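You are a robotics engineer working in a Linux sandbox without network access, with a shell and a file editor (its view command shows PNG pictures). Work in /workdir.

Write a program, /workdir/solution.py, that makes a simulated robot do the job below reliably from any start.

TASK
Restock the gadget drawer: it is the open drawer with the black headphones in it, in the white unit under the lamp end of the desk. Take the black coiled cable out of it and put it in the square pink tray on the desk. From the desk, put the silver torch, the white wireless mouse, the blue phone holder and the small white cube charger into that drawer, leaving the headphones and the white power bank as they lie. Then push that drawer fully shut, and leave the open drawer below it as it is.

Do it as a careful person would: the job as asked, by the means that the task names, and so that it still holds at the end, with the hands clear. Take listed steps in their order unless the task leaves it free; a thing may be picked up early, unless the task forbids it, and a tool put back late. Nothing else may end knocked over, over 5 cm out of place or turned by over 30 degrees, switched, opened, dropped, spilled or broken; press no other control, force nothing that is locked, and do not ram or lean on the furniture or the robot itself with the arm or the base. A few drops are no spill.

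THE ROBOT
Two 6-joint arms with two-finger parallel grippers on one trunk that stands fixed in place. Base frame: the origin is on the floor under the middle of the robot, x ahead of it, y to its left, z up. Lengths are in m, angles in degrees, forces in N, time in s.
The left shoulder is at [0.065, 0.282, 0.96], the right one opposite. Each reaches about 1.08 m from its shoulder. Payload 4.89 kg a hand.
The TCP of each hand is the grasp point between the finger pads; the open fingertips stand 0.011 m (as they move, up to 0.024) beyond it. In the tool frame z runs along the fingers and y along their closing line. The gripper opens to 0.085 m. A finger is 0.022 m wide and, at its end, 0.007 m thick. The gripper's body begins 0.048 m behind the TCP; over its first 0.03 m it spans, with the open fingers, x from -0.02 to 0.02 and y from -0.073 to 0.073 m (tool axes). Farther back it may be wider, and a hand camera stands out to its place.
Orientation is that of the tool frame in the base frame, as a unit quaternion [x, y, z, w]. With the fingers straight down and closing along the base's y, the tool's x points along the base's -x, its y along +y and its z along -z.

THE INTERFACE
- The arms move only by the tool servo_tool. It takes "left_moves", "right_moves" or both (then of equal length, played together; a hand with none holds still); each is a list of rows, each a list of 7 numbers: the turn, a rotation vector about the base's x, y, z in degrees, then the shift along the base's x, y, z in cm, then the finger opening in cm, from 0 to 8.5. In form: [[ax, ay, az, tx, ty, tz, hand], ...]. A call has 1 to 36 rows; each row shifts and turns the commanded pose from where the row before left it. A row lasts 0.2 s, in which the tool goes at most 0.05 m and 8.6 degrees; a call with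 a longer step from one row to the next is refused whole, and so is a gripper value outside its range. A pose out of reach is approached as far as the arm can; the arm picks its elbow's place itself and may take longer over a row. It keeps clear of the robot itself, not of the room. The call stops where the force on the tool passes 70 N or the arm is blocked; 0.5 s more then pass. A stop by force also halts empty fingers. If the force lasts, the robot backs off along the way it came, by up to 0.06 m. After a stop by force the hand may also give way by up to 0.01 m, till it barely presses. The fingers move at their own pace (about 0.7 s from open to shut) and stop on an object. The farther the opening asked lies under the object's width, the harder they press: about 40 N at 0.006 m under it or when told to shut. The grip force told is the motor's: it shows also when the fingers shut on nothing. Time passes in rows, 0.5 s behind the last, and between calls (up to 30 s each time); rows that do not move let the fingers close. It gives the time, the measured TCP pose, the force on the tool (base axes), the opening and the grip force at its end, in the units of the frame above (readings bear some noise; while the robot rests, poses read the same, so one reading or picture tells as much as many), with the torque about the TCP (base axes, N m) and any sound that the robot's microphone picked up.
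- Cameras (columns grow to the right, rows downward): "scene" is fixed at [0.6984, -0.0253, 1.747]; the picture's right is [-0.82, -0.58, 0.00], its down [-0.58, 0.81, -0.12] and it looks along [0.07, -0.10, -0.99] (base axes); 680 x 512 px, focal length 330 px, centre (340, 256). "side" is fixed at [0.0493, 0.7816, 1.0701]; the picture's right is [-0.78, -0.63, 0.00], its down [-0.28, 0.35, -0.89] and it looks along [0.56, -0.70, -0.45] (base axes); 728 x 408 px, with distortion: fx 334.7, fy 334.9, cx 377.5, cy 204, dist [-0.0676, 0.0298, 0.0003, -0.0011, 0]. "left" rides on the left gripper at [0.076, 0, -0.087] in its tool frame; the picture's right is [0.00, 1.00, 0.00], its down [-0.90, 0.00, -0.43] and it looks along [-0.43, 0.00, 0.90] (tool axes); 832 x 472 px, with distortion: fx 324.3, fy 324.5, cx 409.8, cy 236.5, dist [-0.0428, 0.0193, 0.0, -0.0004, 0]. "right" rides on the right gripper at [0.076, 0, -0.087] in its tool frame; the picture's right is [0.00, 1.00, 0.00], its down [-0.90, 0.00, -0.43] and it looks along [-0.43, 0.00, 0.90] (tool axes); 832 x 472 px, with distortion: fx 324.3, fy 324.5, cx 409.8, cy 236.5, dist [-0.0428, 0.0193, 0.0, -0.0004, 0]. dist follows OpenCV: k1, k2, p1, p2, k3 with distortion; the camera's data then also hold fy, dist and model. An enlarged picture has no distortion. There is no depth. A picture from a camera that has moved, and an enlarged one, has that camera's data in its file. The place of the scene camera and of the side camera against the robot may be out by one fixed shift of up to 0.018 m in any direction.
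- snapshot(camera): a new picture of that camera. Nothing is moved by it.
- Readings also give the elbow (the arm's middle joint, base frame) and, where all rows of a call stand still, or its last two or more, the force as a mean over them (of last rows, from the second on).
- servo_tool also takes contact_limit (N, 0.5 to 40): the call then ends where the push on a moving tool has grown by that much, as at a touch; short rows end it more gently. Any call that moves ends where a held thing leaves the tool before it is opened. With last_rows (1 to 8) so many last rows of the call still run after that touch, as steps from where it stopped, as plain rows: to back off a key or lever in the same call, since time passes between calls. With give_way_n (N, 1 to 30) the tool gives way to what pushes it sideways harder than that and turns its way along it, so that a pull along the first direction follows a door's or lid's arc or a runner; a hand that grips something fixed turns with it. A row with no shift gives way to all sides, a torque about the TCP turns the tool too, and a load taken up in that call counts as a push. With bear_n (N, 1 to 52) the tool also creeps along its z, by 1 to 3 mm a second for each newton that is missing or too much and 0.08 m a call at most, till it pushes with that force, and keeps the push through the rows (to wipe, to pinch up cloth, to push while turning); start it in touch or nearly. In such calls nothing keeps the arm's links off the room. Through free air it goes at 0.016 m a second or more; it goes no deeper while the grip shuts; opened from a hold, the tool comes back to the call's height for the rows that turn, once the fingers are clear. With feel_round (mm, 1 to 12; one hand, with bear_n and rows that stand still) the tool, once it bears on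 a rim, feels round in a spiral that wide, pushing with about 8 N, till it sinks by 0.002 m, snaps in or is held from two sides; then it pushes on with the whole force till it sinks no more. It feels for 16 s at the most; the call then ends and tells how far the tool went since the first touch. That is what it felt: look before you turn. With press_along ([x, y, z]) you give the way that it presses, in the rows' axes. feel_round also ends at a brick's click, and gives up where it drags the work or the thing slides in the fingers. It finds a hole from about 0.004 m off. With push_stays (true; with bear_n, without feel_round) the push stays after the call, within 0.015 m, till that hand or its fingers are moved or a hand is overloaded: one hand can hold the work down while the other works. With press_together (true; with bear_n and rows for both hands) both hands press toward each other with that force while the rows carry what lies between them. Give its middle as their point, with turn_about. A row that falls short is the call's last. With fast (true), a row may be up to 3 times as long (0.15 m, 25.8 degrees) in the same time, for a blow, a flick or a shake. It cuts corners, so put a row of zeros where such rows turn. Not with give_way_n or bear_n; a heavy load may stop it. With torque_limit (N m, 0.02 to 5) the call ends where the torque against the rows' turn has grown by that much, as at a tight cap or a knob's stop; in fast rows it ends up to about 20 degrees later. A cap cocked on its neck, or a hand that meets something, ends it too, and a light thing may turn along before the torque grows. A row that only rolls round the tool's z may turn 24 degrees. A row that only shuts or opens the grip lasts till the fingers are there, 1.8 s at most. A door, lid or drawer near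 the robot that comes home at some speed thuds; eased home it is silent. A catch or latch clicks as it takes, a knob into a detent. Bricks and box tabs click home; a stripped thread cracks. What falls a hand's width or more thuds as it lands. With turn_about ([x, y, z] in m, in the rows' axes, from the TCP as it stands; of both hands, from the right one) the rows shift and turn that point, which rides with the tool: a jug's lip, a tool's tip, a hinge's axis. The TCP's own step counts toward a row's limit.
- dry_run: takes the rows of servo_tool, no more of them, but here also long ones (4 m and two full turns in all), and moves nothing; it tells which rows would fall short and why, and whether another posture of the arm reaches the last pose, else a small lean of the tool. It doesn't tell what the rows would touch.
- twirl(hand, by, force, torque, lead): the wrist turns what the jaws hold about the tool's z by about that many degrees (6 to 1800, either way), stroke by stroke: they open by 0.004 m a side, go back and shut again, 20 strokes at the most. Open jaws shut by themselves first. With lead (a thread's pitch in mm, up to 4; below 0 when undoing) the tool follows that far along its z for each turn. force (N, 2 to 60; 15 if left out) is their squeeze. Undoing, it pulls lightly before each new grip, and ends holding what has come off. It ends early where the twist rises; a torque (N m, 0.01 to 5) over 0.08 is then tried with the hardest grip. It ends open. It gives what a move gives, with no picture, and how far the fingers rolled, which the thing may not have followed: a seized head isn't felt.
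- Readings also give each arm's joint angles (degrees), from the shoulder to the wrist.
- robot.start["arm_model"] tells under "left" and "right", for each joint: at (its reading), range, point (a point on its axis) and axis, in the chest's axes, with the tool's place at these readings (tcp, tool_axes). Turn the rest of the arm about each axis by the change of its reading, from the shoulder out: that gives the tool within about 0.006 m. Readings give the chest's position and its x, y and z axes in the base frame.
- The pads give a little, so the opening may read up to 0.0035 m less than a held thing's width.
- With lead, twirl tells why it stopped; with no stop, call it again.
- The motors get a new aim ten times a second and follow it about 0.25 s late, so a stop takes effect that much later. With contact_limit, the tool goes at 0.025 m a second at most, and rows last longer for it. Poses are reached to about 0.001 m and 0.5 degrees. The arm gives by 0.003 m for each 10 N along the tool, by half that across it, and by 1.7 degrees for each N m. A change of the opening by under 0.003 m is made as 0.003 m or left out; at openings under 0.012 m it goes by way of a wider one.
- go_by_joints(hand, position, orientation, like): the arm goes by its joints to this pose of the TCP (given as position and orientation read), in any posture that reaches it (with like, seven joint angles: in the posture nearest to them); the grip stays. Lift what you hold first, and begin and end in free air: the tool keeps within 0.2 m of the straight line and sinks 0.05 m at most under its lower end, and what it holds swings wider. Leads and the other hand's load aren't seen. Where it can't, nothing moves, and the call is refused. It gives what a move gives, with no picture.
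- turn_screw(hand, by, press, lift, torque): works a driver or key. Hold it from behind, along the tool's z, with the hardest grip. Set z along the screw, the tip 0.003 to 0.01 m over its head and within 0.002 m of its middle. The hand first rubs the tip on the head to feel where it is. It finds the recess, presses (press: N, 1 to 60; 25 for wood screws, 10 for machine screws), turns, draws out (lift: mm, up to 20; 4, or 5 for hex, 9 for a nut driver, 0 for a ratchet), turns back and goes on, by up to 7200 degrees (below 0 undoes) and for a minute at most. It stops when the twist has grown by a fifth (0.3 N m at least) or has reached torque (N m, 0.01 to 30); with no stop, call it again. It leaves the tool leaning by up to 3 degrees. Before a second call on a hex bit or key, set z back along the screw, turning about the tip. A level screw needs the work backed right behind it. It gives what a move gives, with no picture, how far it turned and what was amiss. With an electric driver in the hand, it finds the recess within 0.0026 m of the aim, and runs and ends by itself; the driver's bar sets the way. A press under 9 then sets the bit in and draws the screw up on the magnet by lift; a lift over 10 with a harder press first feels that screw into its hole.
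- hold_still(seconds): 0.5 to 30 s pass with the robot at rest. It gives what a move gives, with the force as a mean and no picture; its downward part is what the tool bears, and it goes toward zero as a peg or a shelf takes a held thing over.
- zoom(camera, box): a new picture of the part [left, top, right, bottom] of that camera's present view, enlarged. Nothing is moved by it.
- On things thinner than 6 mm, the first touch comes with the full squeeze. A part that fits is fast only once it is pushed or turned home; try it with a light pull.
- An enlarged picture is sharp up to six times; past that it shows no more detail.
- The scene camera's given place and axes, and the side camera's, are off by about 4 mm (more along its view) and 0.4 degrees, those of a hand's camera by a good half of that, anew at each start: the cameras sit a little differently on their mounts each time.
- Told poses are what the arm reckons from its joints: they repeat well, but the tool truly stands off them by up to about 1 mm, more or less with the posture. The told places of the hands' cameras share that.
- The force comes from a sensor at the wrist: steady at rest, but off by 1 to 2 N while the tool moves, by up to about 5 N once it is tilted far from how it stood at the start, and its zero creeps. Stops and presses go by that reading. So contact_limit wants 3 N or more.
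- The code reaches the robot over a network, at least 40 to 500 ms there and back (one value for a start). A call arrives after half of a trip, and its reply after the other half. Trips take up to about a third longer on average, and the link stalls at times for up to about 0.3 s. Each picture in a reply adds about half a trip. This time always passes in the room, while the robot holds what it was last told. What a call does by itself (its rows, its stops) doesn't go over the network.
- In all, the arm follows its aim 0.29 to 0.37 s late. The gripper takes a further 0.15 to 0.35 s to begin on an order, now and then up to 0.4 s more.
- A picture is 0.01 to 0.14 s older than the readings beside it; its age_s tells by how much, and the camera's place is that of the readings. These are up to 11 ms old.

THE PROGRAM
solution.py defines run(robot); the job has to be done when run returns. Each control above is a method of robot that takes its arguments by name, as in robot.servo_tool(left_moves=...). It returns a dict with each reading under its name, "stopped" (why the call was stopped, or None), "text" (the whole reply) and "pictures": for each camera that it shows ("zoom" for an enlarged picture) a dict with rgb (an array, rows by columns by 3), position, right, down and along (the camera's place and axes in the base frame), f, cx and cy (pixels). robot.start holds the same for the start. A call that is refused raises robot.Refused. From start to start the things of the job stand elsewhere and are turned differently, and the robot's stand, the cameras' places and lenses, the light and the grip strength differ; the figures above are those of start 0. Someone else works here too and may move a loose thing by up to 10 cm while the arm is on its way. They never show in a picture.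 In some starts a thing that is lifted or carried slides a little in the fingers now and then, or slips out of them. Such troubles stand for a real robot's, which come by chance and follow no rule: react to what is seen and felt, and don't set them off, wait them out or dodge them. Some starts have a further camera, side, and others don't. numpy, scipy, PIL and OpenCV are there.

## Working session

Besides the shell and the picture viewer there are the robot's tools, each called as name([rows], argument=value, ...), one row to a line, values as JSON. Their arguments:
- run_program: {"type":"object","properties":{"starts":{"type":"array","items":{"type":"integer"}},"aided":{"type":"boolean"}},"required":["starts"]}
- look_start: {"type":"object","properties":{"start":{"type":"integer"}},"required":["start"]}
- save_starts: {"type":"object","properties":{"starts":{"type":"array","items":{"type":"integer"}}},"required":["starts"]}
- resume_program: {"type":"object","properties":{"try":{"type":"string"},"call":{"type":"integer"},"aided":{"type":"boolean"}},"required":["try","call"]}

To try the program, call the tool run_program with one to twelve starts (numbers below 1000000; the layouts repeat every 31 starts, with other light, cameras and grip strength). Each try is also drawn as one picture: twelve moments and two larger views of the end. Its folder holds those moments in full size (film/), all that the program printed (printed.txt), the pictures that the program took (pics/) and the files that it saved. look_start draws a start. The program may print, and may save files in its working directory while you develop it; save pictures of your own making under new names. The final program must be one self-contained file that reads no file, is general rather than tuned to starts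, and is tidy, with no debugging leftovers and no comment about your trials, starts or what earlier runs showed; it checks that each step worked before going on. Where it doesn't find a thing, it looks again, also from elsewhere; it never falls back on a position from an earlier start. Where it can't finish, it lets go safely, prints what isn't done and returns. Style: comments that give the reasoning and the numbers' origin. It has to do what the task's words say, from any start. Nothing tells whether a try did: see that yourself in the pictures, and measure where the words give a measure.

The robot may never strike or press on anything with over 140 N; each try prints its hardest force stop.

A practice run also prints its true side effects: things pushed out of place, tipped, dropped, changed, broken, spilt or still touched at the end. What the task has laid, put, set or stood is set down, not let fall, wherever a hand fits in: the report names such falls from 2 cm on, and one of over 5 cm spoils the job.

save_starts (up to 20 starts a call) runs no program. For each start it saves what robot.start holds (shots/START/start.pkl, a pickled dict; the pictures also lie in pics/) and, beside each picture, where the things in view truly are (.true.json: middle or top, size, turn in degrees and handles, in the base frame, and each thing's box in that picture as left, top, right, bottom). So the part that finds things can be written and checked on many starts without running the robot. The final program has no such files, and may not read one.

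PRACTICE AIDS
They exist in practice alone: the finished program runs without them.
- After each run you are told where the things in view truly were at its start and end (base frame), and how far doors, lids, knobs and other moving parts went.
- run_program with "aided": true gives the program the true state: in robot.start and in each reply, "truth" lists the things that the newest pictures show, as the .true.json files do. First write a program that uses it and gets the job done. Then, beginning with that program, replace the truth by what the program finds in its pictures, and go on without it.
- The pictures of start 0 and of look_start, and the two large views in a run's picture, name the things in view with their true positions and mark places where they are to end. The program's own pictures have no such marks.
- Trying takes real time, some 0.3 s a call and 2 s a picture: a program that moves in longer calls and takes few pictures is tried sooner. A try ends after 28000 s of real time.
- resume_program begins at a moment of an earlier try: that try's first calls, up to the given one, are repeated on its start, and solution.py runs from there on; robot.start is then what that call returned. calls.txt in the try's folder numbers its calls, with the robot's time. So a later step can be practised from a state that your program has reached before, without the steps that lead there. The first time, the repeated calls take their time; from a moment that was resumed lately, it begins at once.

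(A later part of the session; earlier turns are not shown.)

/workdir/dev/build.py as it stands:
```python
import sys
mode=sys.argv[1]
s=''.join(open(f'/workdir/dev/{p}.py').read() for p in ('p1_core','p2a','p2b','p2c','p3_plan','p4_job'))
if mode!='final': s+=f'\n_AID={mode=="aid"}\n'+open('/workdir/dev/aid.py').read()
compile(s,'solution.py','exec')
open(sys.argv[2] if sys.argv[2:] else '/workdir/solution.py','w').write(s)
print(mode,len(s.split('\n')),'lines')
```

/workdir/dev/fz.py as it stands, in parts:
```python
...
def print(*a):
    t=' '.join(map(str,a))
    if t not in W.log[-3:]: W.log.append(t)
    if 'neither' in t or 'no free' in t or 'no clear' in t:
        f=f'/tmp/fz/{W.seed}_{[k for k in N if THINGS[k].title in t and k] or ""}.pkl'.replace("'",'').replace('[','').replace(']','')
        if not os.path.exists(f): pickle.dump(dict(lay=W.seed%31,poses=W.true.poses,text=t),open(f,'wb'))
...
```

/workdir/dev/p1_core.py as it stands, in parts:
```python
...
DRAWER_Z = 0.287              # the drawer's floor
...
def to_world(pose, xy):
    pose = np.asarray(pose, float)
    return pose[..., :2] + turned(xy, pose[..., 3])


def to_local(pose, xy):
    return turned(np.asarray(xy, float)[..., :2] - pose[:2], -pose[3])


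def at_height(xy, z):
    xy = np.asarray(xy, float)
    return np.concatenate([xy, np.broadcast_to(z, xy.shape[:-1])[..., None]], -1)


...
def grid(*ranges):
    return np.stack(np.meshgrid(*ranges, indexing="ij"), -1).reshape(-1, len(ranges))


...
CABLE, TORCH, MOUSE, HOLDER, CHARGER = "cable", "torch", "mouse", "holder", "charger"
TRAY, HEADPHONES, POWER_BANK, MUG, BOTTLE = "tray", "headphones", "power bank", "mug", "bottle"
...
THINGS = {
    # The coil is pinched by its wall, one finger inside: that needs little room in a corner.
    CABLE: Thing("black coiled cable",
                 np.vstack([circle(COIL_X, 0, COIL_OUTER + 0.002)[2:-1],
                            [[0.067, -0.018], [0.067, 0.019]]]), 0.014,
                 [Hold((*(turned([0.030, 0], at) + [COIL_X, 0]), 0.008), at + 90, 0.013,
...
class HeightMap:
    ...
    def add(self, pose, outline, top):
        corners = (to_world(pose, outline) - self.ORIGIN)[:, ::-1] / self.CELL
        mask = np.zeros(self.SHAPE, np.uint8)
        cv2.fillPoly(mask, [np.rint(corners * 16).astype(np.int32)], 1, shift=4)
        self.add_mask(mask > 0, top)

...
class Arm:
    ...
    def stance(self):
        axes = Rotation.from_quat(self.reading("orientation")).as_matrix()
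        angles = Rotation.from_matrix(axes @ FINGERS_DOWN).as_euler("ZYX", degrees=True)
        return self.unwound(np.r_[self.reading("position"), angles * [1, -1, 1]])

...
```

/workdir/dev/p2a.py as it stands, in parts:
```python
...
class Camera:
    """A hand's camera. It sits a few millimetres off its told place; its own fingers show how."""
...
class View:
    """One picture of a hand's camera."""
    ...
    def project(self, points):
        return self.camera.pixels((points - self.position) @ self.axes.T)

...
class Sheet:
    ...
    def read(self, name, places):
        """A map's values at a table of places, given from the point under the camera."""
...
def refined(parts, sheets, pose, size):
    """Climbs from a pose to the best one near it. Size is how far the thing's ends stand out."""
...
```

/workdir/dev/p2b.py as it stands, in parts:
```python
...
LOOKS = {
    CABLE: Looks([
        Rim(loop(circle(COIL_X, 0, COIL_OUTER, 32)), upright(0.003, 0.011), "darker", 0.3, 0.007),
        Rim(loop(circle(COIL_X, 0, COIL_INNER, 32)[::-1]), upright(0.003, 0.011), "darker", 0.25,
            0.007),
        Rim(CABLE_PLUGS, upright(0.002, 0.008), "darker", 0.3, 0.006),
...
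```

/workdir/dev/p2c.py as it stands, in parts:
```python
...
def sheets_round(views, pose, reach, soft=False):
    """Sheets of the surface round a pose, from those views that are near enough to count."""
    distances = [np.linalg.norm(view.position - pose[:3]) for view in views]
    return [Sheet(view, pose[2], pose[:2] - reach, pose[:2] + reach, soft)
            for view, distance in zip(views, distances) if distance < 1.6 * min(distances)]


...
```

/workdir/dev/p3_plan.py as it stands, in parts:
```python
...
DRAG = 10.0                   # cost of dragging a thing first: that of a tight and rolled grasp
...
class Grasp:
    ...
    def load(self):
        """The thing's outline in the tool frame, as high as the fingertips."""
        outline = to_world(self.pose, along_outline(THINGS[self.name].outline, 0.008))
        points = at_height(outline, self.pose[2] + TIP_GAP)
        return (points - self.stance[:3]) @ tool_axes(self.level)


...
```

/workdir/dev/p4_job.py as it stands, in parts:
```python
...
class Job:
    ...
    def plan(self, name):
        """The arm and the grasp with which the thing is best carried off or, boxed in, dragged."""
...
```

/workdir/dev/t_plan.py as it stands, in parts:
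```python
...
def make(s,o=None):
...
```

View /workdir/v/f204.png

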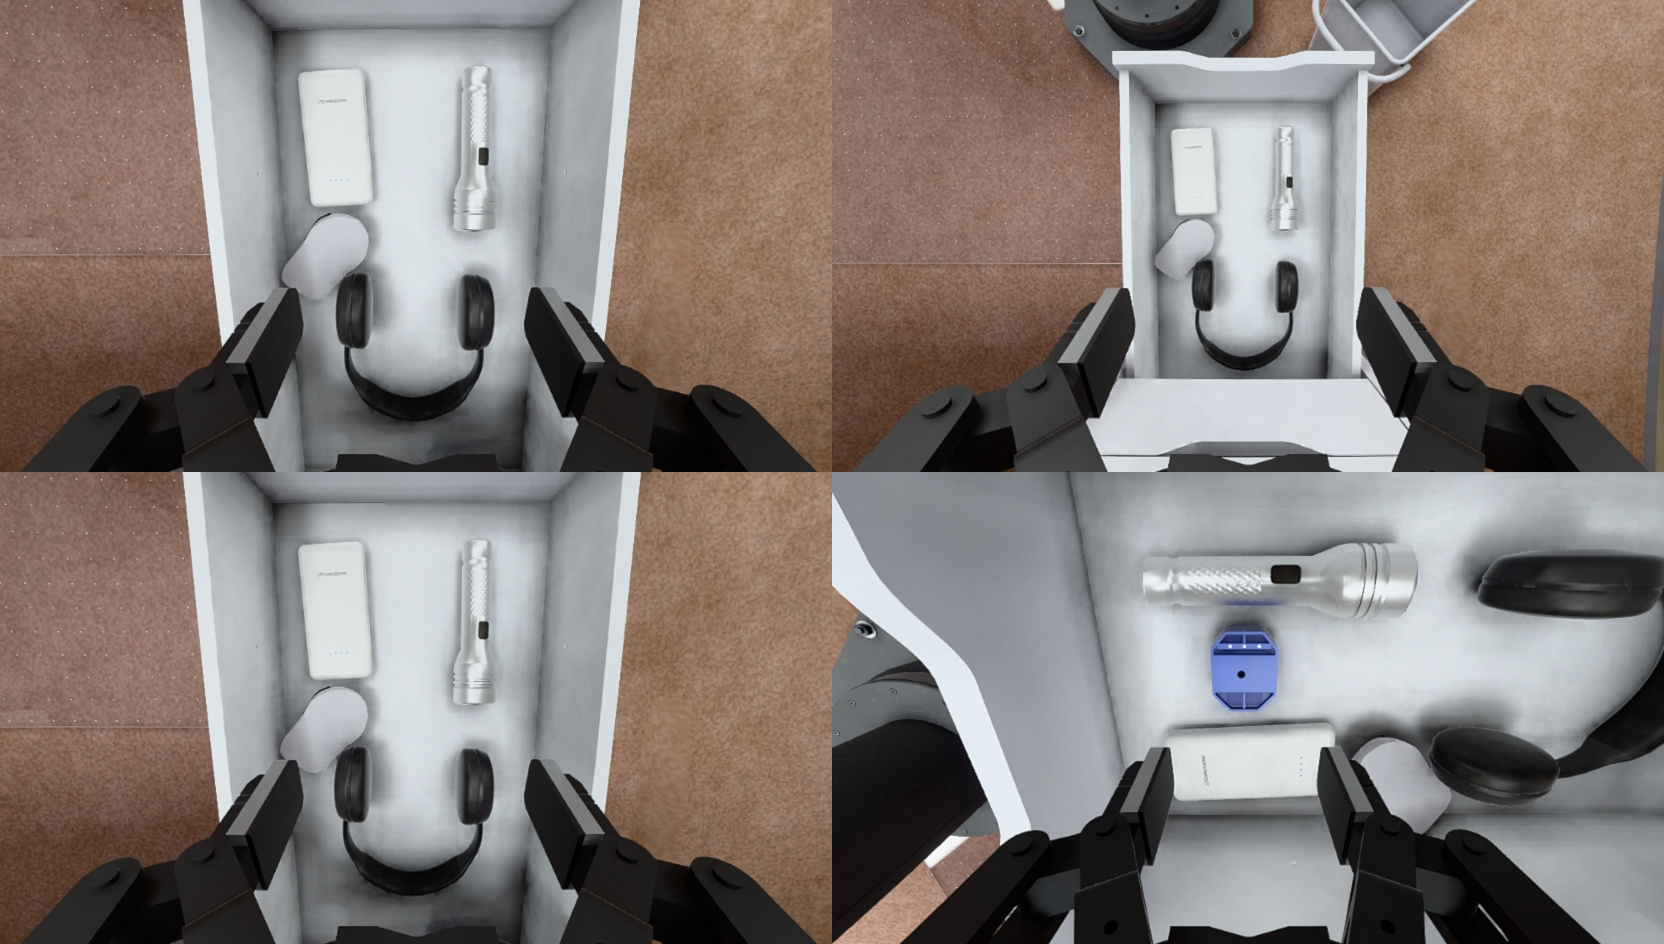

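```bash
cd /workdir; ls runs | sed 's/_start.*//' | uniq -c | tr '\n' ' '; echo; cat dev/drop.py dev/bdrop.sh; ls runs | grep -E "^03[2-9]" | tr '\n' ' '; echo; grep -l "Not done" runs/0[2-4]*/printed.txt | while read f; do echo $f $(tail -1 $f); done; cat dev/t_plan.py | head -60
```

```text
      1 003       1 004       1 005       1 006       1 007       1 008       1 009       4 010      10 011       9 012       2 013       8 014       6 015       1 016      12 017       8 018      10 019       4 020      10 021      12 022       1 023       4 024      12 025      12 026      12 027      10 028      10 029      12 030      12 031      12 040      12 041      12 042 


# ---- dev only: let things fall on purpose on the way into the drawer, to practise the recovery
_move0 = Job.move; _dropped = {}
def _move(self, arm, path, held=None, step=STRIDE):
    if held and held.name in _DROP and len(path) > 2 and arm.stance[2] > DESK_Z > path[-1][2] and held.name not in _dropped:
        rng = _dropped.setdefault('rng', np.random.default_rng(int(self.link.robot.start['pictures']['left']['rgb'].sum())))
        _dropped[held.name] = True
        if rng.random() < _CHANCE:
            S = sampled([arm.stance] + [arm.unwound(p) for p in path], 0.004)
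            ok = np.flatnonzero((to_local(self.room.desk, S)[:, 0] < -0.02) & (S[:, 2] > 0.6))
            k = ok[int(rng.random() ** 1.5 * len(ok))]
            ends = [int(np.argmin(np.linalg.norm((S - arm.unwound(p))[:, :3], axis=1))) for p in path]
            arm.follow([p for p, e in zip(path, ends) if e < k] + [S[k]], step)
            arm.set_opening(held.width + 0.015)
            print('  DROP', held.name, to_local(self.room.desk, S[k]).round(3), S[k][2].round(3))
            self.check_grip(arm, held)
    return _move0(self, arm, path, held, step)
Job.move = _move
python3 /workdir/dev/build.py log; echo "_DROP=$1; _CHANCE=$2" >> /workdir/solution.py; cat /workdir/dev/drop.py >> /workdir/solution.py; python3 -m py_compile /workdir/solution.py

runs/022_start82/printed.txt Not done: the silver torch is not in the drawer; the drawer is not shut
runs/025_start93/printed.txt Not done: the small white cube charger is not in the drawer; the drawer is not shut
runs/027_start114/printed.txt Not done: the white wireless mouse is not in the drawer; the drawer is not shut
runs/028_start0/printed.txt Not done: the white wireless mouse is not in the drawer; the drawer is not shut
runs/028_start2/printed.txt Not done: the silver torch fell into the drawer and was not laid anew
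runs/028_start3/printed.txt Not done: the white wireless mouse is not in the drawer; the drawer is not shut
runs/028_start4/printed.txt Not done: the white wireless mouse is not in the drawer; the blue phone holder fell into the drawer and was not laid anew; the small white cube charger is not in the drawer; the drawer is not shut
runs/028_start5/printed.txt Not done: the white wireless mouse is not in the drawer; the drawer is not shut
runs/028_start6/printed.txt Not done: the white wireless mouse is not in the drawer; the blue phone holder is not in the drawer; the drawer is not shut
runs/028_start8/printed.txt Not done: the blue phone holder fell into the drawer and was not laid anew
runs/028_start9/printed.txt Not done: the white wireless mouse is not in the drawer; the drawer is not shut
runs/029_start12/printed.txt Not done: the white wireless mouse is not in the drawer; the drawer is not shut
runs/029_start14/printed.txt Not done: the white wireless mouse is not in the drawer; the drawer is not shut
runs/029_start4/printed.txt Not done: the white wireless mouse is not in the drawer; the drawer is not shut
runs/029_start5/printed.txt Not done: the white wireless mouse fell into the drawer and was not laid anew
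runs/029_start6/printed.txt Not done: the white wireless mouse fell into the drawer and was not laid anew
runs/029_start9/printed.txt Not done: the white wireless mouse is not in the drawer; the drawer is not shut
runs/040_start1041/printed.txt Not done: the black coiled cable fell into the pink tray and was not laid anew; the silver torch is not in the drawer; the white wireless mouse is not in the drawer; the blue phone holder is not in the drawer; the small white cube charger is not in the drawer; the drawer is not shut
runs/042_start204/printed.txt Not done: the white wireless mouse fell into the drawer and was not laid anew
import sys,time; sys.path.insert(0,'/workdir/dev')
import pickle, numpy; numpy.set_printoptions(suppress=True,linewidth=200)
for f in ('p1_core','p2a','p2b','p2c','p3_plan','p4_job'): exec(open(f'/workdir/dev/{f}.py').read())
from u import truth, off
N={CABLE:'coiled cable',TORCH:'torch',MOUSE:'white wireless mouse',HOLDER:'blue phone holder',CHARGER:'small white charger',TRAY:'pink tray',MUG:'mug',BOTTLE:'water bottle'}
def make(s,o=None):
    class R: start=pickle.load(open(f'/workdir/shots/{s}/start.pkl','rb'))
    job=Job(R); room=job.room
    T=truth(s); o0=off(s); o=o0 if o is None else o; o4=np.r_[o,0]
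    room.drawer=np.array([.34,.25,DRAWER_Z,0])+o4; room.desk=np.array([.74,.25,DESK_Z,0])+o4
    for k,n in N.items():
        t=T.get(n) or {'centre':np.array(truth(0)[n]['centre'])+o0,'yaw':-90}
        room.poses[k]=np.array([*(t['centre']+o-o0)[:2],DRAWER_Z if k==CABLE else DESK_Z,t['yaw']+(90 if k==TRAY else 0)])
    room.poses[HEADPHONES]=np.array([.70,.25,DRAWER_Z,0])+o4; room.poses[POWER_BANK]=np.array([.47,.17,DRAWER_Z,3])+o4
    w=HeightMap()
    w.add(np.array([.87,.19,0,-20])+o4,rectangle(-.07,.07,-.012,.012),DESK_Z+.03)
    w.add(np.array([.84,.33,0,8])+o4,rectangle(-.04,.04,-.04,.04),DESK_Z+.03)
    w.add(np.array([1.085,-.45,0,0])+o4,rectangle(-.04,.04,-.06,.06),DESK_Z+.03)
    w.add(np.array([1.02,0,0,0])+o4,rectangle(0,.4,-.35,.2),DESK_Z+.004)
    room.clutter=w.height>DESK_Z+.01
    return job
def play(job,tag):
    room=job.room
    for name in (CABLE,)+GADGETS:
        for hop in range(3):
            try: arm,g=job.plan(name)
            except Stuck as e: print(tag,'FAIL',e,room.poses[name].round(3)); room.poses.pop(name); break
            p0=room.poses.pop(name); world=room.heights(); tg=job.targets(arm,name,world); c=placings(arm,g,tg,world); t=tg[0][c.argmin()]
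            r=route(arm,room,world,raised(g.stance,.05),raised(g.stances_for(t),.055),g)
            print(tag,'%-8s%s cost %.1f grasp %.1f'%(name,arm.name[0],g.cost+c.min(),g.cost),g.stance[3:].round(),'open %.3f w %.3f'%(g.opening,g.width),'->',(t-np.r_[room.drawer[:2]-[.34,.25],0,0]).round(3),'NOROUTE' if r is None else 'top %.2f'%max(p[2] for p in r))
            room.poses[name]=t; room.set_down.add(name)
            if arm.name=='left': break
if __name__=='__main__':
  for s in (map(int,sys.argv[1:]) if sys.argv[1:] else range(31)): play(make(s),s)
  import resource; print('peak MB',resource.getrusage(0).ru_maxrss//1024,'cpu',time.process_time())
```

```bash
cd /workdir; for f in runs/0[1-4]*/trace.txt; do grep -H "left the tool" $f | sed -E 's/runs\///; s/\/trace.txt: +/ /; s/\| stopped in//' | cut -c1-125; done | tail -60
```

```text
011_start12 [121] t=202.3 left at [0.73, -0.0343, 0.8149] F [0.3, -0.4, 0.1] w 0.0481  row 7 (left hand): the held thing left
011_start12 [245] t=384.9 left at [0.7136, -0.1869, 0.767] F [1.6, -1.0, 0.2] w 0.058  row 1 (left hand): the held thing left
012_start17 [99] t=191.4 left at [0.7729, -0.2332, 0.8168] F [-0.3, 0.1, -0.4] w 0.0471  row 6 (left hand): the held thing le
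012_start18 [80] t=131.8 left at [0.8317, 0.1425, 0.8159] F [-0.1, 0.4, 0.1] w 0.0173  row 7 (left hand): the held thing left
012_start18 [242] t=357.8 right at [0.7899, -0.3938, 0.8087] F [0.1, -0.3, -0.5] w 0.0473  row 6 (right hand): the held thing
012_start20 [90] t=151.5 left at [0.7902, 0.0393, 0.8119] F [-0.8, 0.0, -0.1] w 0.0171  row 6 (left hand): the held thing lef
012_start20 [144] t=247.2 left at [0.7589, -0.0452, 0.8145] F [-0.6, -0.6, -0.1] w 0.0473  row 8 (left hand): the held thing 
012_start21 [98] t=169.9 right at [0.8921, -0.3381, 0.8058] F [0.0, 0.5, -0.9] w 0.0471  row 6 (right hand): the held thing l
014_start18 [116] t=274.0 left at [0.7968, 0.089, 0.7883] F [-0.3, 0.4, -0.7] w 0.0467  row 4 (left hand): the held thing lef
014_start25 [42] t=129.3 left at [0.4223, 0.3462, 0.3475] F [0.4, -1.1, 1.5] w 0.0  row 4 (left hand): the held thing left th
014_start25 [80] t=206.1 right at [0.8779, -0.0639, 0.8178] F [-1.8, -0.9, 0.0] w 0.0172  row 8 (right hand): the held thing 
014_start28 [95] t=214.9 left at [0.8067, -0.235, 0.7982] F [-0.8, -0.8, -1.1] w 0.0473  row 4 (left hand): the held thing le
015_start1 [119] t=231.0 left at [0.5732, 0.1809, 0.4507] F [0.3, -0.2, -0.7] w 0.0472  row 5 (left hand): the held thing lef
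017_start42 [158] t=312.1 left at [0.8091, 0.1419, 0.7918] F [-0.4, 0.7, -0.1] w 0.0151  row 9 (left hand): the held thing le
019_start75 [112] t=249.9 right at [0.8843, -0.1111, 0.815] F [1.2, -1.3, 0.1] w 0.0474  row 9 (right hand): the held thing l
021_start92 [99] t=188.1 left at [0.4681, 0.3159, 0.3456] F [0.3, -0.6, 0.7] w 0.0168  row 3 (left hand): the held thing left
021_start92 [135] t=247.7 right at [0.8812, -0.2127, 0.8153] F [-0.5, -0.1, -0.2] w 0.0469  row 5 (right hand): the held thin
022_start77 [133] t=232.0 left at [0.7525, 0.075, 0.8146] F [-1.4, 1.3, -2.2] w 0.0474  row 7 (left hand): the held thing lef
025_start89 [62] t=125.2 right at [0.8099, -0.3865, 0.7918] F [-0.4, 0.1, 0.2] w 0.0173  row 4 (right hand): the held thing l
026_start100 [101] t=188.7 left at [0.7986, -0.1142, 0.8153] F [0.4, -0.5, 0.2] w 0.0472  row 5 (left hand): the held thing l
026_start103 [110] t=237.1 right at [0.8254, -0.2931, 0.7847] F [0.1, 0.1, 0.7] w 0.0473  row 4 (right hand): the held thing 
026_start104 [112] t=204.8 right at [0.869, -0.2305, 0.7972] F [0.4, 0.2, -0.9] w 0.0468  row 10 (right hand): the held thing
027_start110 [64] t=120.1 right at [0.8846, -0.3912, 0.8146] F [-0.1, 0.0, -1.1] w 0.0173  row 5 (right hand): the held thing
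027_start113 [83] t=156.0 left at [0.7534, 0.1004, 0.8151] F [-0.4, -0.4, 0.5] w 0.0172  row 5 (left hand): the held thing le
027_start114 [122] t=231.2 left at [0.5929, 0.1886, 0.815] F [-0.1, 0.3, 0.2] w 0.0473  row 17 (left hand): the held thing le
028_start1 [62] t=118.7 right at [0.7974, -0.379, 0.7898] F [-0.5, 0.6, 0.7] w 0.0172  row 4 (right hand): the held thing lef
029_start3 [100] t=207.6 left at [0.7523, -0.1514, 0.7872] F [0.0, 0.0, -0.1] w 0.0473  row 4 (left hand): the held thing lef
030_start119 [44] t=70.3 left at [0.4021, 0.2532, 0.515] F [-0.8, -0.2, -0.6] w 0.0  row 8 (left hand): the held thing left t
040_start1081 [103] t=185.9 right at [0.8529, -0.128, 0.8145] F [-0.4, 0.5, 1.1] w 0.0474  row 7 (right hand): the held thing
040_start1139 [140] t=300.9 left at [0.7368, 0.2098, 0.7911] F [0.3, -0.5, 0.7] w 0.0149  row 8 (left hand): the held thing l
041_start1041 [84] t=152.6 left at [0.8551, 0.0401, 0.7893] F [0.1, -0.3, 0.0] w 0.0173  row 4 (left hand): the held thing le
041_start1108 [67] t=126.8 right at [0.7881, -0.2704, 0.813] F [0.0, -0.4, 0.4] w 0.0173  row 7 (right hand): the held thing 
```

```bash
cd /workdir; cat > dev/t40.py <<'EOF'
import sys,glob,pickle,re,numpy as np
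np.set_printoptions(suppress=True,linewidth=200,precision=3)
for r in sorted(glob.glob('/workdir/runs/02[89]_*'))+['/workdir/runs/027_start114']:
    T=open(r+'/trace.txt').read().split('\n')
    print(r.split('/')[-1],'|',T[-2][:110])
    for k,l in enumerate(T):
        if 'DROP' in l: print('     ',l.strip())
    L=pickle.load(open(r+'/log.pkl','rb'))
    last={}
    for e in L:
        t=e['truth'].get('white wireless mouse')
        if t and t['centre'][2]<.4 and e['held'] is None:
            key=tuple(np.round(t['centre'],2))
            if key not in last:
                last[key]=1; print('        n',e['n'],'mouse local',np.array(t['centre'])-np.r_[e['drawer'][:2],.287],t['yaw'],np.array(t['foot_top_z'])-.287,{k:v for k,v in t.items() if k in('tilt','tilt_deg','up')})
EOF
python3 dev/t40.py
```

```text
028_start0 | Not done: the white wireless mouse is not in the drawer; the drawer is not shut
      DROP mouse [-0.023 -0.057] 0.815
      DROP charger [-0.167 -0.066] 0.656
        n 136 mouse local [0.069 0.097 0.016] -4.0 [-0.014  0.047] {'tilt': 163}
028_start1 | The drawer is restocked and shut.
        n 140 mouse local [0.246 0.002 0.017] 179.0 [0.    0.035] {'tilt': 0}
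        n 211 mouse local [0.666 0.002 0.017] 179.0 [0.    0.035] {'tilt': 0}
028_start11 | The drawer is restocked and shut.
        n 130 mouse local [0.25  0.007 0.017] 0.0 [0.    0.035] {'tilt': 0}
        n 187 mouse local [0.662 0.007 0.017] 0.0 [0.    0.035] {'tilt': 0}
028_start2 | Not done: the silver torch fell into the drawer and was not laid anew
      DROP torch [-0.229  0.043] 0.79
        n 127 mouse local [0.237 0.    0.017] -1.0 [0.    0.035] {'tilt': 0}
        n 205 mouse local [0.652 0.    0.017] -1.0 [0.    0.035] {'tilt': 0}
028_start3 | Not done: the white wireless mouse is not in the drawer; the drawer is not shut
      DROP mouse [-0.13  -0.014] 0.815
      DROP holder [-0.272  0.006] 0.615
      DROP charger [-0.152  0.014] 0.735
        n 110 mouse local [ 0.23  -0.072  0.019] 43.0 [-0.025  0.063] {'tilt': 144}
        n 293 mouse local [ 0.223 -0.096  0.019] 45.0 [-0.025  0.063] {'tilt': 144}
028_start4 | Not done: the white wireless mouse is not in the drawer; the blue phone holder fell into the drawer and was no
      DROP torch [-0.251  0.065] 0.632
      DROP mouse [-0.103 -0.022] 0.815
      DROP holder [-0.27  -0.001] 0.75
      DROP charger [-0.081 -0.07 ] 0.79
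        n 143 mouse local [0.105 0.022 0.016] -150.0 [-0.014  0.047] {'tilt': 163}
        n 242 mouse local [0.106 0.024 0.016] -148.0 [-0.014  0.047] {'tilt': 163}
028_start5 | Not done: the white wireless mouse is not in the drawer; the drawer is not shut
      DROP torch [-0.267  0.065] 0.691
      DROP mouse [-0.024 -0.058] 0.815
      DROP charger [-0.173 -0.06 ] 0.683
        n 122 mouse local [ 0.223 -0.083  0.022] 26.0 [-0.018  0.063] {'tilt': 157}
        n 238 mouse local [ 0.24  -0.086  0.017] 71.0 [-0.011  0.044] {'tilt': 170}
028_start6 | Not done: the white wireless mouse is not in the drawer; the blue phone holder is not in the drawer; the drawe
      DROP mouse [-0.021 -0.057] 0.815
      DROP holder [-0.022 -0.066] 0.79
        n 118 mouse local [0.207 0.011 0.016] -104.0 [-0.014  0.047] {'tilt': 163}
028_start8 | Not done: the blue phone holder fell into the drawer and was not laid anew
      DROP holder [-0.08  -0.051] 0.79
      DROP charger [-0.223 -0.005] 0.79
        n 130 mouse local [ 0.243 -0.012  0.017] 0.0 [0.    0.035] {'tilt': 0}
        n 234 mouse local [ 0.661 -0.012  0.017] 0.0 [0.    0.035] {'tilt': 0}
028_start9 | Not done: the white wireless mouse is not in the drawer; the drawer is not shut
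      DROP torch [-0.265  0.066] 0.795
      DROP mouse [-0.162 -0.   ] 0.739
        n 156 mouse local [ 0.05  -0.053  0.024] -92.0 [-0.02   0.067] {'tilt': 126}
029_start0 | The drawer is restocked and shut.
      DROP mouse [-0.161 -0.001] 0.782
        n 127 mouse local [ 0.144 -0.007  0.017] 13.0 [0.    0.035] {'tilt': 0}
        n 141 mouse local [ 0.242 -0.01   0.017] 12.0 [0.    0.035] {'tilt': 0}
        n 158 mouse local [ 0.238 -0.001  0.017] -4.0 [0.    0.035] {'tilt': 0}
        n 209 mouse local [ 0.654 -0.001  0.017] -4.0 [0.    0.035] {'tilt': 0}
029_start12 | Not done: the white wireless mouse is not in the drawer; the drawer is not shut
      DROP mouse [-0.154 -0.   ] 0.787
        n 127 mouse local [0.385 0.007 0.016] 33.0 [-0.014  0.047] {'tilt': 163}
029_start13 | The drawer is restocked and shut.
      DROP mouse [-0.159  0.001] 0.639
        n 126 mouse local [0.252 0.003 0.017] 172.0 [0.    0.035] {'tilt': 0}
        n 146 mouse local [0.263 0.    0.017] -179.0 [0.    0.035] {'tilt': 0}
        n 198 mouse local [0.685 0.    0.017] -179.0 [0.    0.035] {'tilt': 0}
029_start14 | Not done: the white wireless mouse is not in the drawer; the drawer is not shut
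      DROP mouse [-0.055 -0.041] 0.815
        n 106 mouse local [0.419 0.024 0.017] 73.0 [-0.008  0.042] {'tilt': 173}
029_start15 | The drawer is restocked and shut.
      DROP mouse [-0.094 -0.035] 0.815
        n 127 mouse local [0.252 0.024 0.018] 98.0 [-0.009  0.045] {'tilt': 170}
        n 175 mouse local [0.261 0.006 0.016] -3.0 [-0.014  0.047] {'tilt': 163}
        n 226 mouse local [0.68  0.005 0.016] -2.0 [-0.014  0.047] {'tilt': 163}
029_start3 | The drawer is restocked and shut.
      DROP mouse [-0.163  0.   ] 0.719
        n 137 mouse local [0.08  0.003 0.016] -109.0 [-0.014  0.047] {'tilt': 163}
        n 188 mouse local [ 0.226 -0.001  0.016] -178.0 [-0.014  0.047] {'tilt': 163}
        n 320 mouse local [ 0.646 -0.001  0.016] -177.0 [-0.014  0.047] {'tilt': 163}
029_start4 | Not done: the white wireless mouse is not in the drawer; the drawer is not shut
      DROP mouse [-0.16  0.03] 0.723
        n 126 mouse local [ 0.117 -0.109  0.033] 1.0 [0.016 0.051] {'tilt': 0}
029_start5 | Not done: the white wireless mouse fell into the drawer and was not laid anew
      DROP mouse [-0.06  -0.047] 0.815
        n 106 mouse local [0.343 0.014 0.016] 8.0 [-0.014  0.047] {'tilt': 163}
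        n 235 mouse local [0.764 0.013 0.016] 9.0 [-0.014  0.047] {'tilt': 163}
029_start6 | Not done: the white wireless mouse fell into the drawer and was not laid anew
      DROP mouse [-0.104 -0.022] 0.815
        n 118 mouse local [0.312 0.023 0.016] -43.0 [-0.014  0.047] {'tilt': 163}
        n 259 mouse local [0.723 0.022 0.016] -43.0 [-0.014  0.047] {'tilt': 163}
029_start9 | Not done: the white wireless mouse is not in the drawer; the drawer is not shut
      DROP mouse [-0.071 -0.037] 0.815
        n 130 mouse local [0.369 0.029 0.017] 36.0 [0.    0.035] {'tilt': 0}
027_start114 | Not done: the white wireless mouse is not in the drawer; the drawer is not shut
        n 126 mouse local [0.283 0.035 0.016] -20.0 [-0.014  0.047] {'tilt': 163}
        n 263 mouse local [0.291 0.04  0.016] -10.0 [-0.014  0.047] {'tilt': 163}
```

```bash
cd /workdir; export OMP_NUM_THREADS=1; cat > dev/t41.py <<'EOF'
import sys,glob,pickle,time
exec(open('/workdir/dev/t_plan.py').read().split("def play")[0])
NN={**N,HEADPHONES:'headphones',POWER_BANK:'power bank'}
cases=[('028_start0',136),('028_start3',110),('028_start4',143),('028_start5',122),('028_start6',118),('028_start9',156),('029_start0',127),('029_start12',127),('029_start13',126),('029_start14',106),('029_start15',127),('029_start3',137),('029_start4',126),('029_start5',106),('029_start6',118),('029_start9',130),('027_start114',126)]
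def case(r,n):
    L=pickle.load(open(f'/workdir/runs/{r}/log.pkl','rb')); e=[e for e in L if e['n']==n][0]; s=int(r.split('start')[1])%31
    job=make(s); room=job.room; room.drawer,room.desk=e['drawer'],e['desk']; room.poses=dict(e['poses'])
    for k in (MOUSE,TORCH,HEADPHONES,POWER_BANK):
        t=e['truth'].get(NN[k])
        if t and t['centre'][2]<.5: room.poses[k]=np.array([*t['centre'][:2],DRAWER_Z,t['yaw']+90*(k in(HEADPHONES,POWER_BANK))],float)
    job.eyes.fallen.add(MOUSE); job.carried.add(MOUSE)
    return job
def c204():
    job=make(204%31); room=job.room; d=room.drawer
    room.poses[MOUSE]=np.array([.596,.107,DRAWER_Z,-47]); room.poses[TORCH]=np.array([.47,.267,DRAWER_Z,0]); room.poses[POWER_BANK]=np.array([.465,.118,DRAWER_Z,3]); room.poses.pop(CABLE)
    job.eyes.fallen.add(MOUSE); job.carried.add(MOUSE)
    return job
def jobs():
    for r,n in cases: yield r,case(r,n)
    yield '204',c204()
if __name__=='__main__':
  for r,job in jobs():
    room=job.room; p=room.poses[MOUSE]; t=time.process_time()
    loc=lambda p:np.r_[to_local(room.drawer,p),p[3]].round(3)
    try:
        arm,g=job.plan(MOUSE); out=f'{arm.name} {g.stance[3:].round()} open {g.opening:.3f} cost {g.cost:.1f}'+('' if g.drag_to is None else f' DRAG to {loc(g.drag_to)}')
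    except Stuck as e: out='STUCK'
    print(r,loc(p),'hp',loc(room.poses[HEADPHONES]),'pb',loc(room.poses[POWER_BANK]),'|',out,'%.1fs'%(time.process_time()-t))
EOF
python3 dev/t41.py
```

```text
Traceback (most recent call last):
  File "/workdir/dev/t41.py", line 2, in <module>
    exec(open('/workdir/dev/t_plan.py').read().split("def play")[0])
    ~~~~^^^^^^^^^^^^^^^^^^^^^^^^^^^^^^^^^^^^^^^^^^^^^^^^^^^^^^^^^^^^
  File "<string>", line 4, in <module>
  File "/workdir/dev/u.py", line 2, in <module>
    sub('p4_job.py','''    def travel(self, arm, goal, held=None):
    ~~~^^^^^^^^^^^^^^^^^^^^^^^^^^^^^^^^^^^^^^^^^^^^^^^^^^^^^^^^^^^
  File "/workdir/dev/ed.py", line 3, in sub
    s=open(p).read(); assert s.count(a)==1,(p,a,s.count(a)); open(p,'w').write(s.replace(a,b))
                             ^^^^^^^^^^^^^
AssertionError: ('p4_job.py', '    def travel(self, arm, goal, held=None):\n        path = route(arm, self.room, self.room.heights(), arm.stance, goal, held, arm.can_follow)\n        if path is None:\n            raise Stuck(f"the {arm.name} hand has no clear way")\n        self.move(arm, path[1:], held, CARRYING if held else STRIDE)\n', 0)
```

```bash
cd /workdir; find . -name "u.py*" -o -name "u.cpython*" | xargs ls -la; grep -h "from u import" dev/*.py | sort | uniq -c; ls shots/0 shots/0/* | head -30; python3 - <<'EOF'
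import json,glob
f=sorted(glob.glob('/workdir/shots/0/**/*.true.json',recursive=True)); print(f)
d=json.load(open(f[0])); print(type(d), list(d)[:5] if isinstance(d,dict) else '')
T=d['things'] if isinstance(d,dict) else d
for t in T[:3]: print(t)
EOF
```

```text
-rw-r--r-- 1 agent agent 1647 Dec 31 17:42 ./dev/u.py
      1 from u import truth, off
shots/0/start.pkl

shots/0:
pics
start.pkl

shots/0/pics:
000_left.json
000_left.png
000_left.true.json
000_right.json
000_right.png
000_right.true.json
000_scene.json
000_scene.png
000_scene.true.json
000_side.json
000_side.png
000_side.true.json
['/workdir/shots/0/pics/000_left.true.json', '/workdir/shots/0/pics/000_right.true.json', '/workdir/shots/0/pics/000_scene.true.json', '/workdir/shots/0/pics/000_side.true.json']
<class 'dict'> ['time_s', 'things']
{'name': 'coiled cable', 'centre': [0.413, 0.305, 0.294], 'size': [0.112, 0.069, 0.014], 'yaw': -104.0, 'tilt': 0, 'foot_top_z': [0.287, 0.301]}
{'name': 'pink tray', 'top': [0.875, -0.07, 0.737], 'size': [0.122, 0.142], 'yaw': -90.0}
{'name': 'torch', 'centre': [0.834, -0.46, 0.756], 'size': [0.167, 0.044, 0.044], 'yaw': 18.0, 'tilt': 0, 'foot_top_z': [0.734, 0.778], 'handles': [[0.812, -0.468, 0.752]]}
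```

```bash
cd /workdir; export OMP_NUM_THREADS=1; cat > dev/u.py <<'EOF'
import json,glob,numpy as np
def truth(s):
    T={}
    for f in sorted(glob.glob(f'/workdir/shots/{s}/pics/*.true.json')):
        for t in json.load(open(f))['things']:
            if 'centre' in t: T[t['name']]=dict(t,centre=np.array(t['centre']))
            elif t['name']=='pink tray': T['_tray']=np.array(t['top'])
    return T
def off(s):
    T=truth(s); p=T['_tray'] if '_tray' in T else T['pink tray']['centre']
    return np.r_[p[:2]-[.875,-.07],0].round(3)
EOF
python3 dev/t41.py
```

```text
028_start0 [ 0.069  0.097 -4.   ] hp [0.36  0.001 0.   ] pb [ 0.126 -0.082  2.   ] | STUCK 0.8s
028_start3 [ 0.23  -0.072 43.   ] hp [0.362 0.    1.   ] pb [ 0.13  -0.081  2.   ] | left [223.   0.  -7.] open 0.084 cost 8.5 0.5s
028_start4 [   0.105    0.022 -150.   ] hp [ 0.36  -0.002  0.   ] pb [ 0.13 -0.08  3.  ] | STUCK 0.9s
028_start5 [ 0.223 -0.083 26.   ] hp [0.364 0.001 0.   ] pb [ 0.131 -0.083  5.   ] | left [ 26. -14.  -7.] open 0.084 cost 8.6 0.5s
028_start6 [   0.207    0.011 -104.   ] hp [  0.371  -0.003 -12.   ] pb [ 0.128 -0.079  3.   ] | left [76.  0.  0.] open 0.084 cost 0.0 0.3s
028_start9 [  0.051  -0.053 -92.   ] hp [0.361 0.002 0.   ] pb [ 0.133 -0.079  3.   ] | STUCK 0.9s
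029_start0 [ 0.144 -0.007 13.   ] hp [0.36  0.001 0.   ] pb [ 0.129 -0.079  3.313] | left [13.  0.  0.] open 0.030 cost 19.9 DRAG to [ 0.244 -0.007 13.   ] 0.4s
029_start12 [ 0.385  0.007 33.   ] hp [ 0.374  0.006 -1.   ] pb [ 0.131 -0.08   3.   ] | STUCK 0.8s
029_start13 [  0.252   0.003 172.   ] hp [0.36 0.   0.  ] pb [ 0.129 -0.08   2.945] | left [352.   0.   0.] open 0.084 cost 5.2 0.3s
029_start14 [ 0.419  0.022 73.   ] hp [ 0.401  0.026 14.   ] pb [ 0.131 -0.079  3.   ] | STUCK 0.8s
029_start15 [ 0.252  0.024 98.   ] hp [ 0.358  0.008 -4.   ] pb [ 0.128 -0.08   2.577] | left [98.  7.  0.] open 0.084 cost 0.1 0.6s
029_start3 [   0.08     0.003 -109.   ] hp [ 0.361 -0.     0.   ] pb [ 0.131 -0.081  4.   ] | left [-109.   14.   -7.] open 0.071 cost 9.4 0.5s
029_start4 [ 0.117 -0.109  1.   ] hp [ 0.365 -0.002 -6.   ] pb [ 0.129 -0.08   3.   ] | STUCK 0.9s
029_start5 [0.342 0.014 8.   ] hp [0.359 0.004 2.   ] pb [ 0.13  -0.079  3.   ] | STUCK 0.8s
029_start6 [  0.313   0.023 -43.   ] hp [ 0.358  0.019 -3.   ] pb [ 0.127 -0.079  3.   ] | STUCK 0.8s
029_start9 [ 0.369  0.029 36.   ] hp [0.351 0.042 9.   ] pb [ 0.131 -0.079  3.   ] | STUCK 0.8s
027_start114 [  0.284   0.035 -20.   ] hp [  0.348   0.032 -13.   ] pb [ 0.13  -0.079  3.   ] | STUCK 0.8s
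204 [  0.256  -0.093 -47.   ] hp [0.36 0.   0.  ] pb [ 0.125 -0.082  3.   ] | STUCK 0.9s
```

```bash
cd /workdir; export OMP_NUM_THREADS=1; cat > dev/t42.py <<'EOF'
# overlay of the headphones' outline on a flattened view
import sys,json
exec(open('/workdir/dev/t_plan.py').read().split("def play")[0])
from PIL import Image
f='/workdir/runs/042_start204/pics/159_left'
p=json.load(open(f+'.json')); p={k:(np.array(v) if isinstance(v,list) and k!='dist' else v) for k,v in p.items()}; p['rgb']=np.array(Image.open(f+'.png').convert('RGB'))
v=View(Camera(p),p,.085); pose=np.array([.70,.2,DRAWER_Z,0])
pose,r=refined(LOOKS[HEADPHONES].parts,sheets_round([v],pose,.2),pose,.12); print(pose,r)
out=[]
for z in (.022,.050):
    xs=np.arange(-.12,.12,.0004); L=grid(xs,xs); pts=at_height(to_world(pose,L),DRAWER_Z+z).reshape(len(xs),len(xs),3)
    im=cv2.remap(p['rgb'],v.project(pts),None,cv2.INTER_LINEAR); im=(255*(im/255.)**.55).astype(np.uint8)
    px=lambda q:np.rint((np.array(q)[:,::-1]+.12)/.0004).astype(np.int32)
    for g in np.arange(-.1,.11,.02):
        k=int((g+.12)/.0004); im[k,::4]=(0,160,255); im[::4,k]=(0,160,255)
    cv2.polylines(im,[px(THINGS[HEADPHONES].outline)],True,(255,0,0),1); out.append(im)
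Image.fromarray(np.hstack(out)).save('/workdir/v/hp.png')
EOF
python3 dev/t42.py
```

```text
[ 0.704       0.204       0.287      -0.95492966] 0.6820354498922825
```

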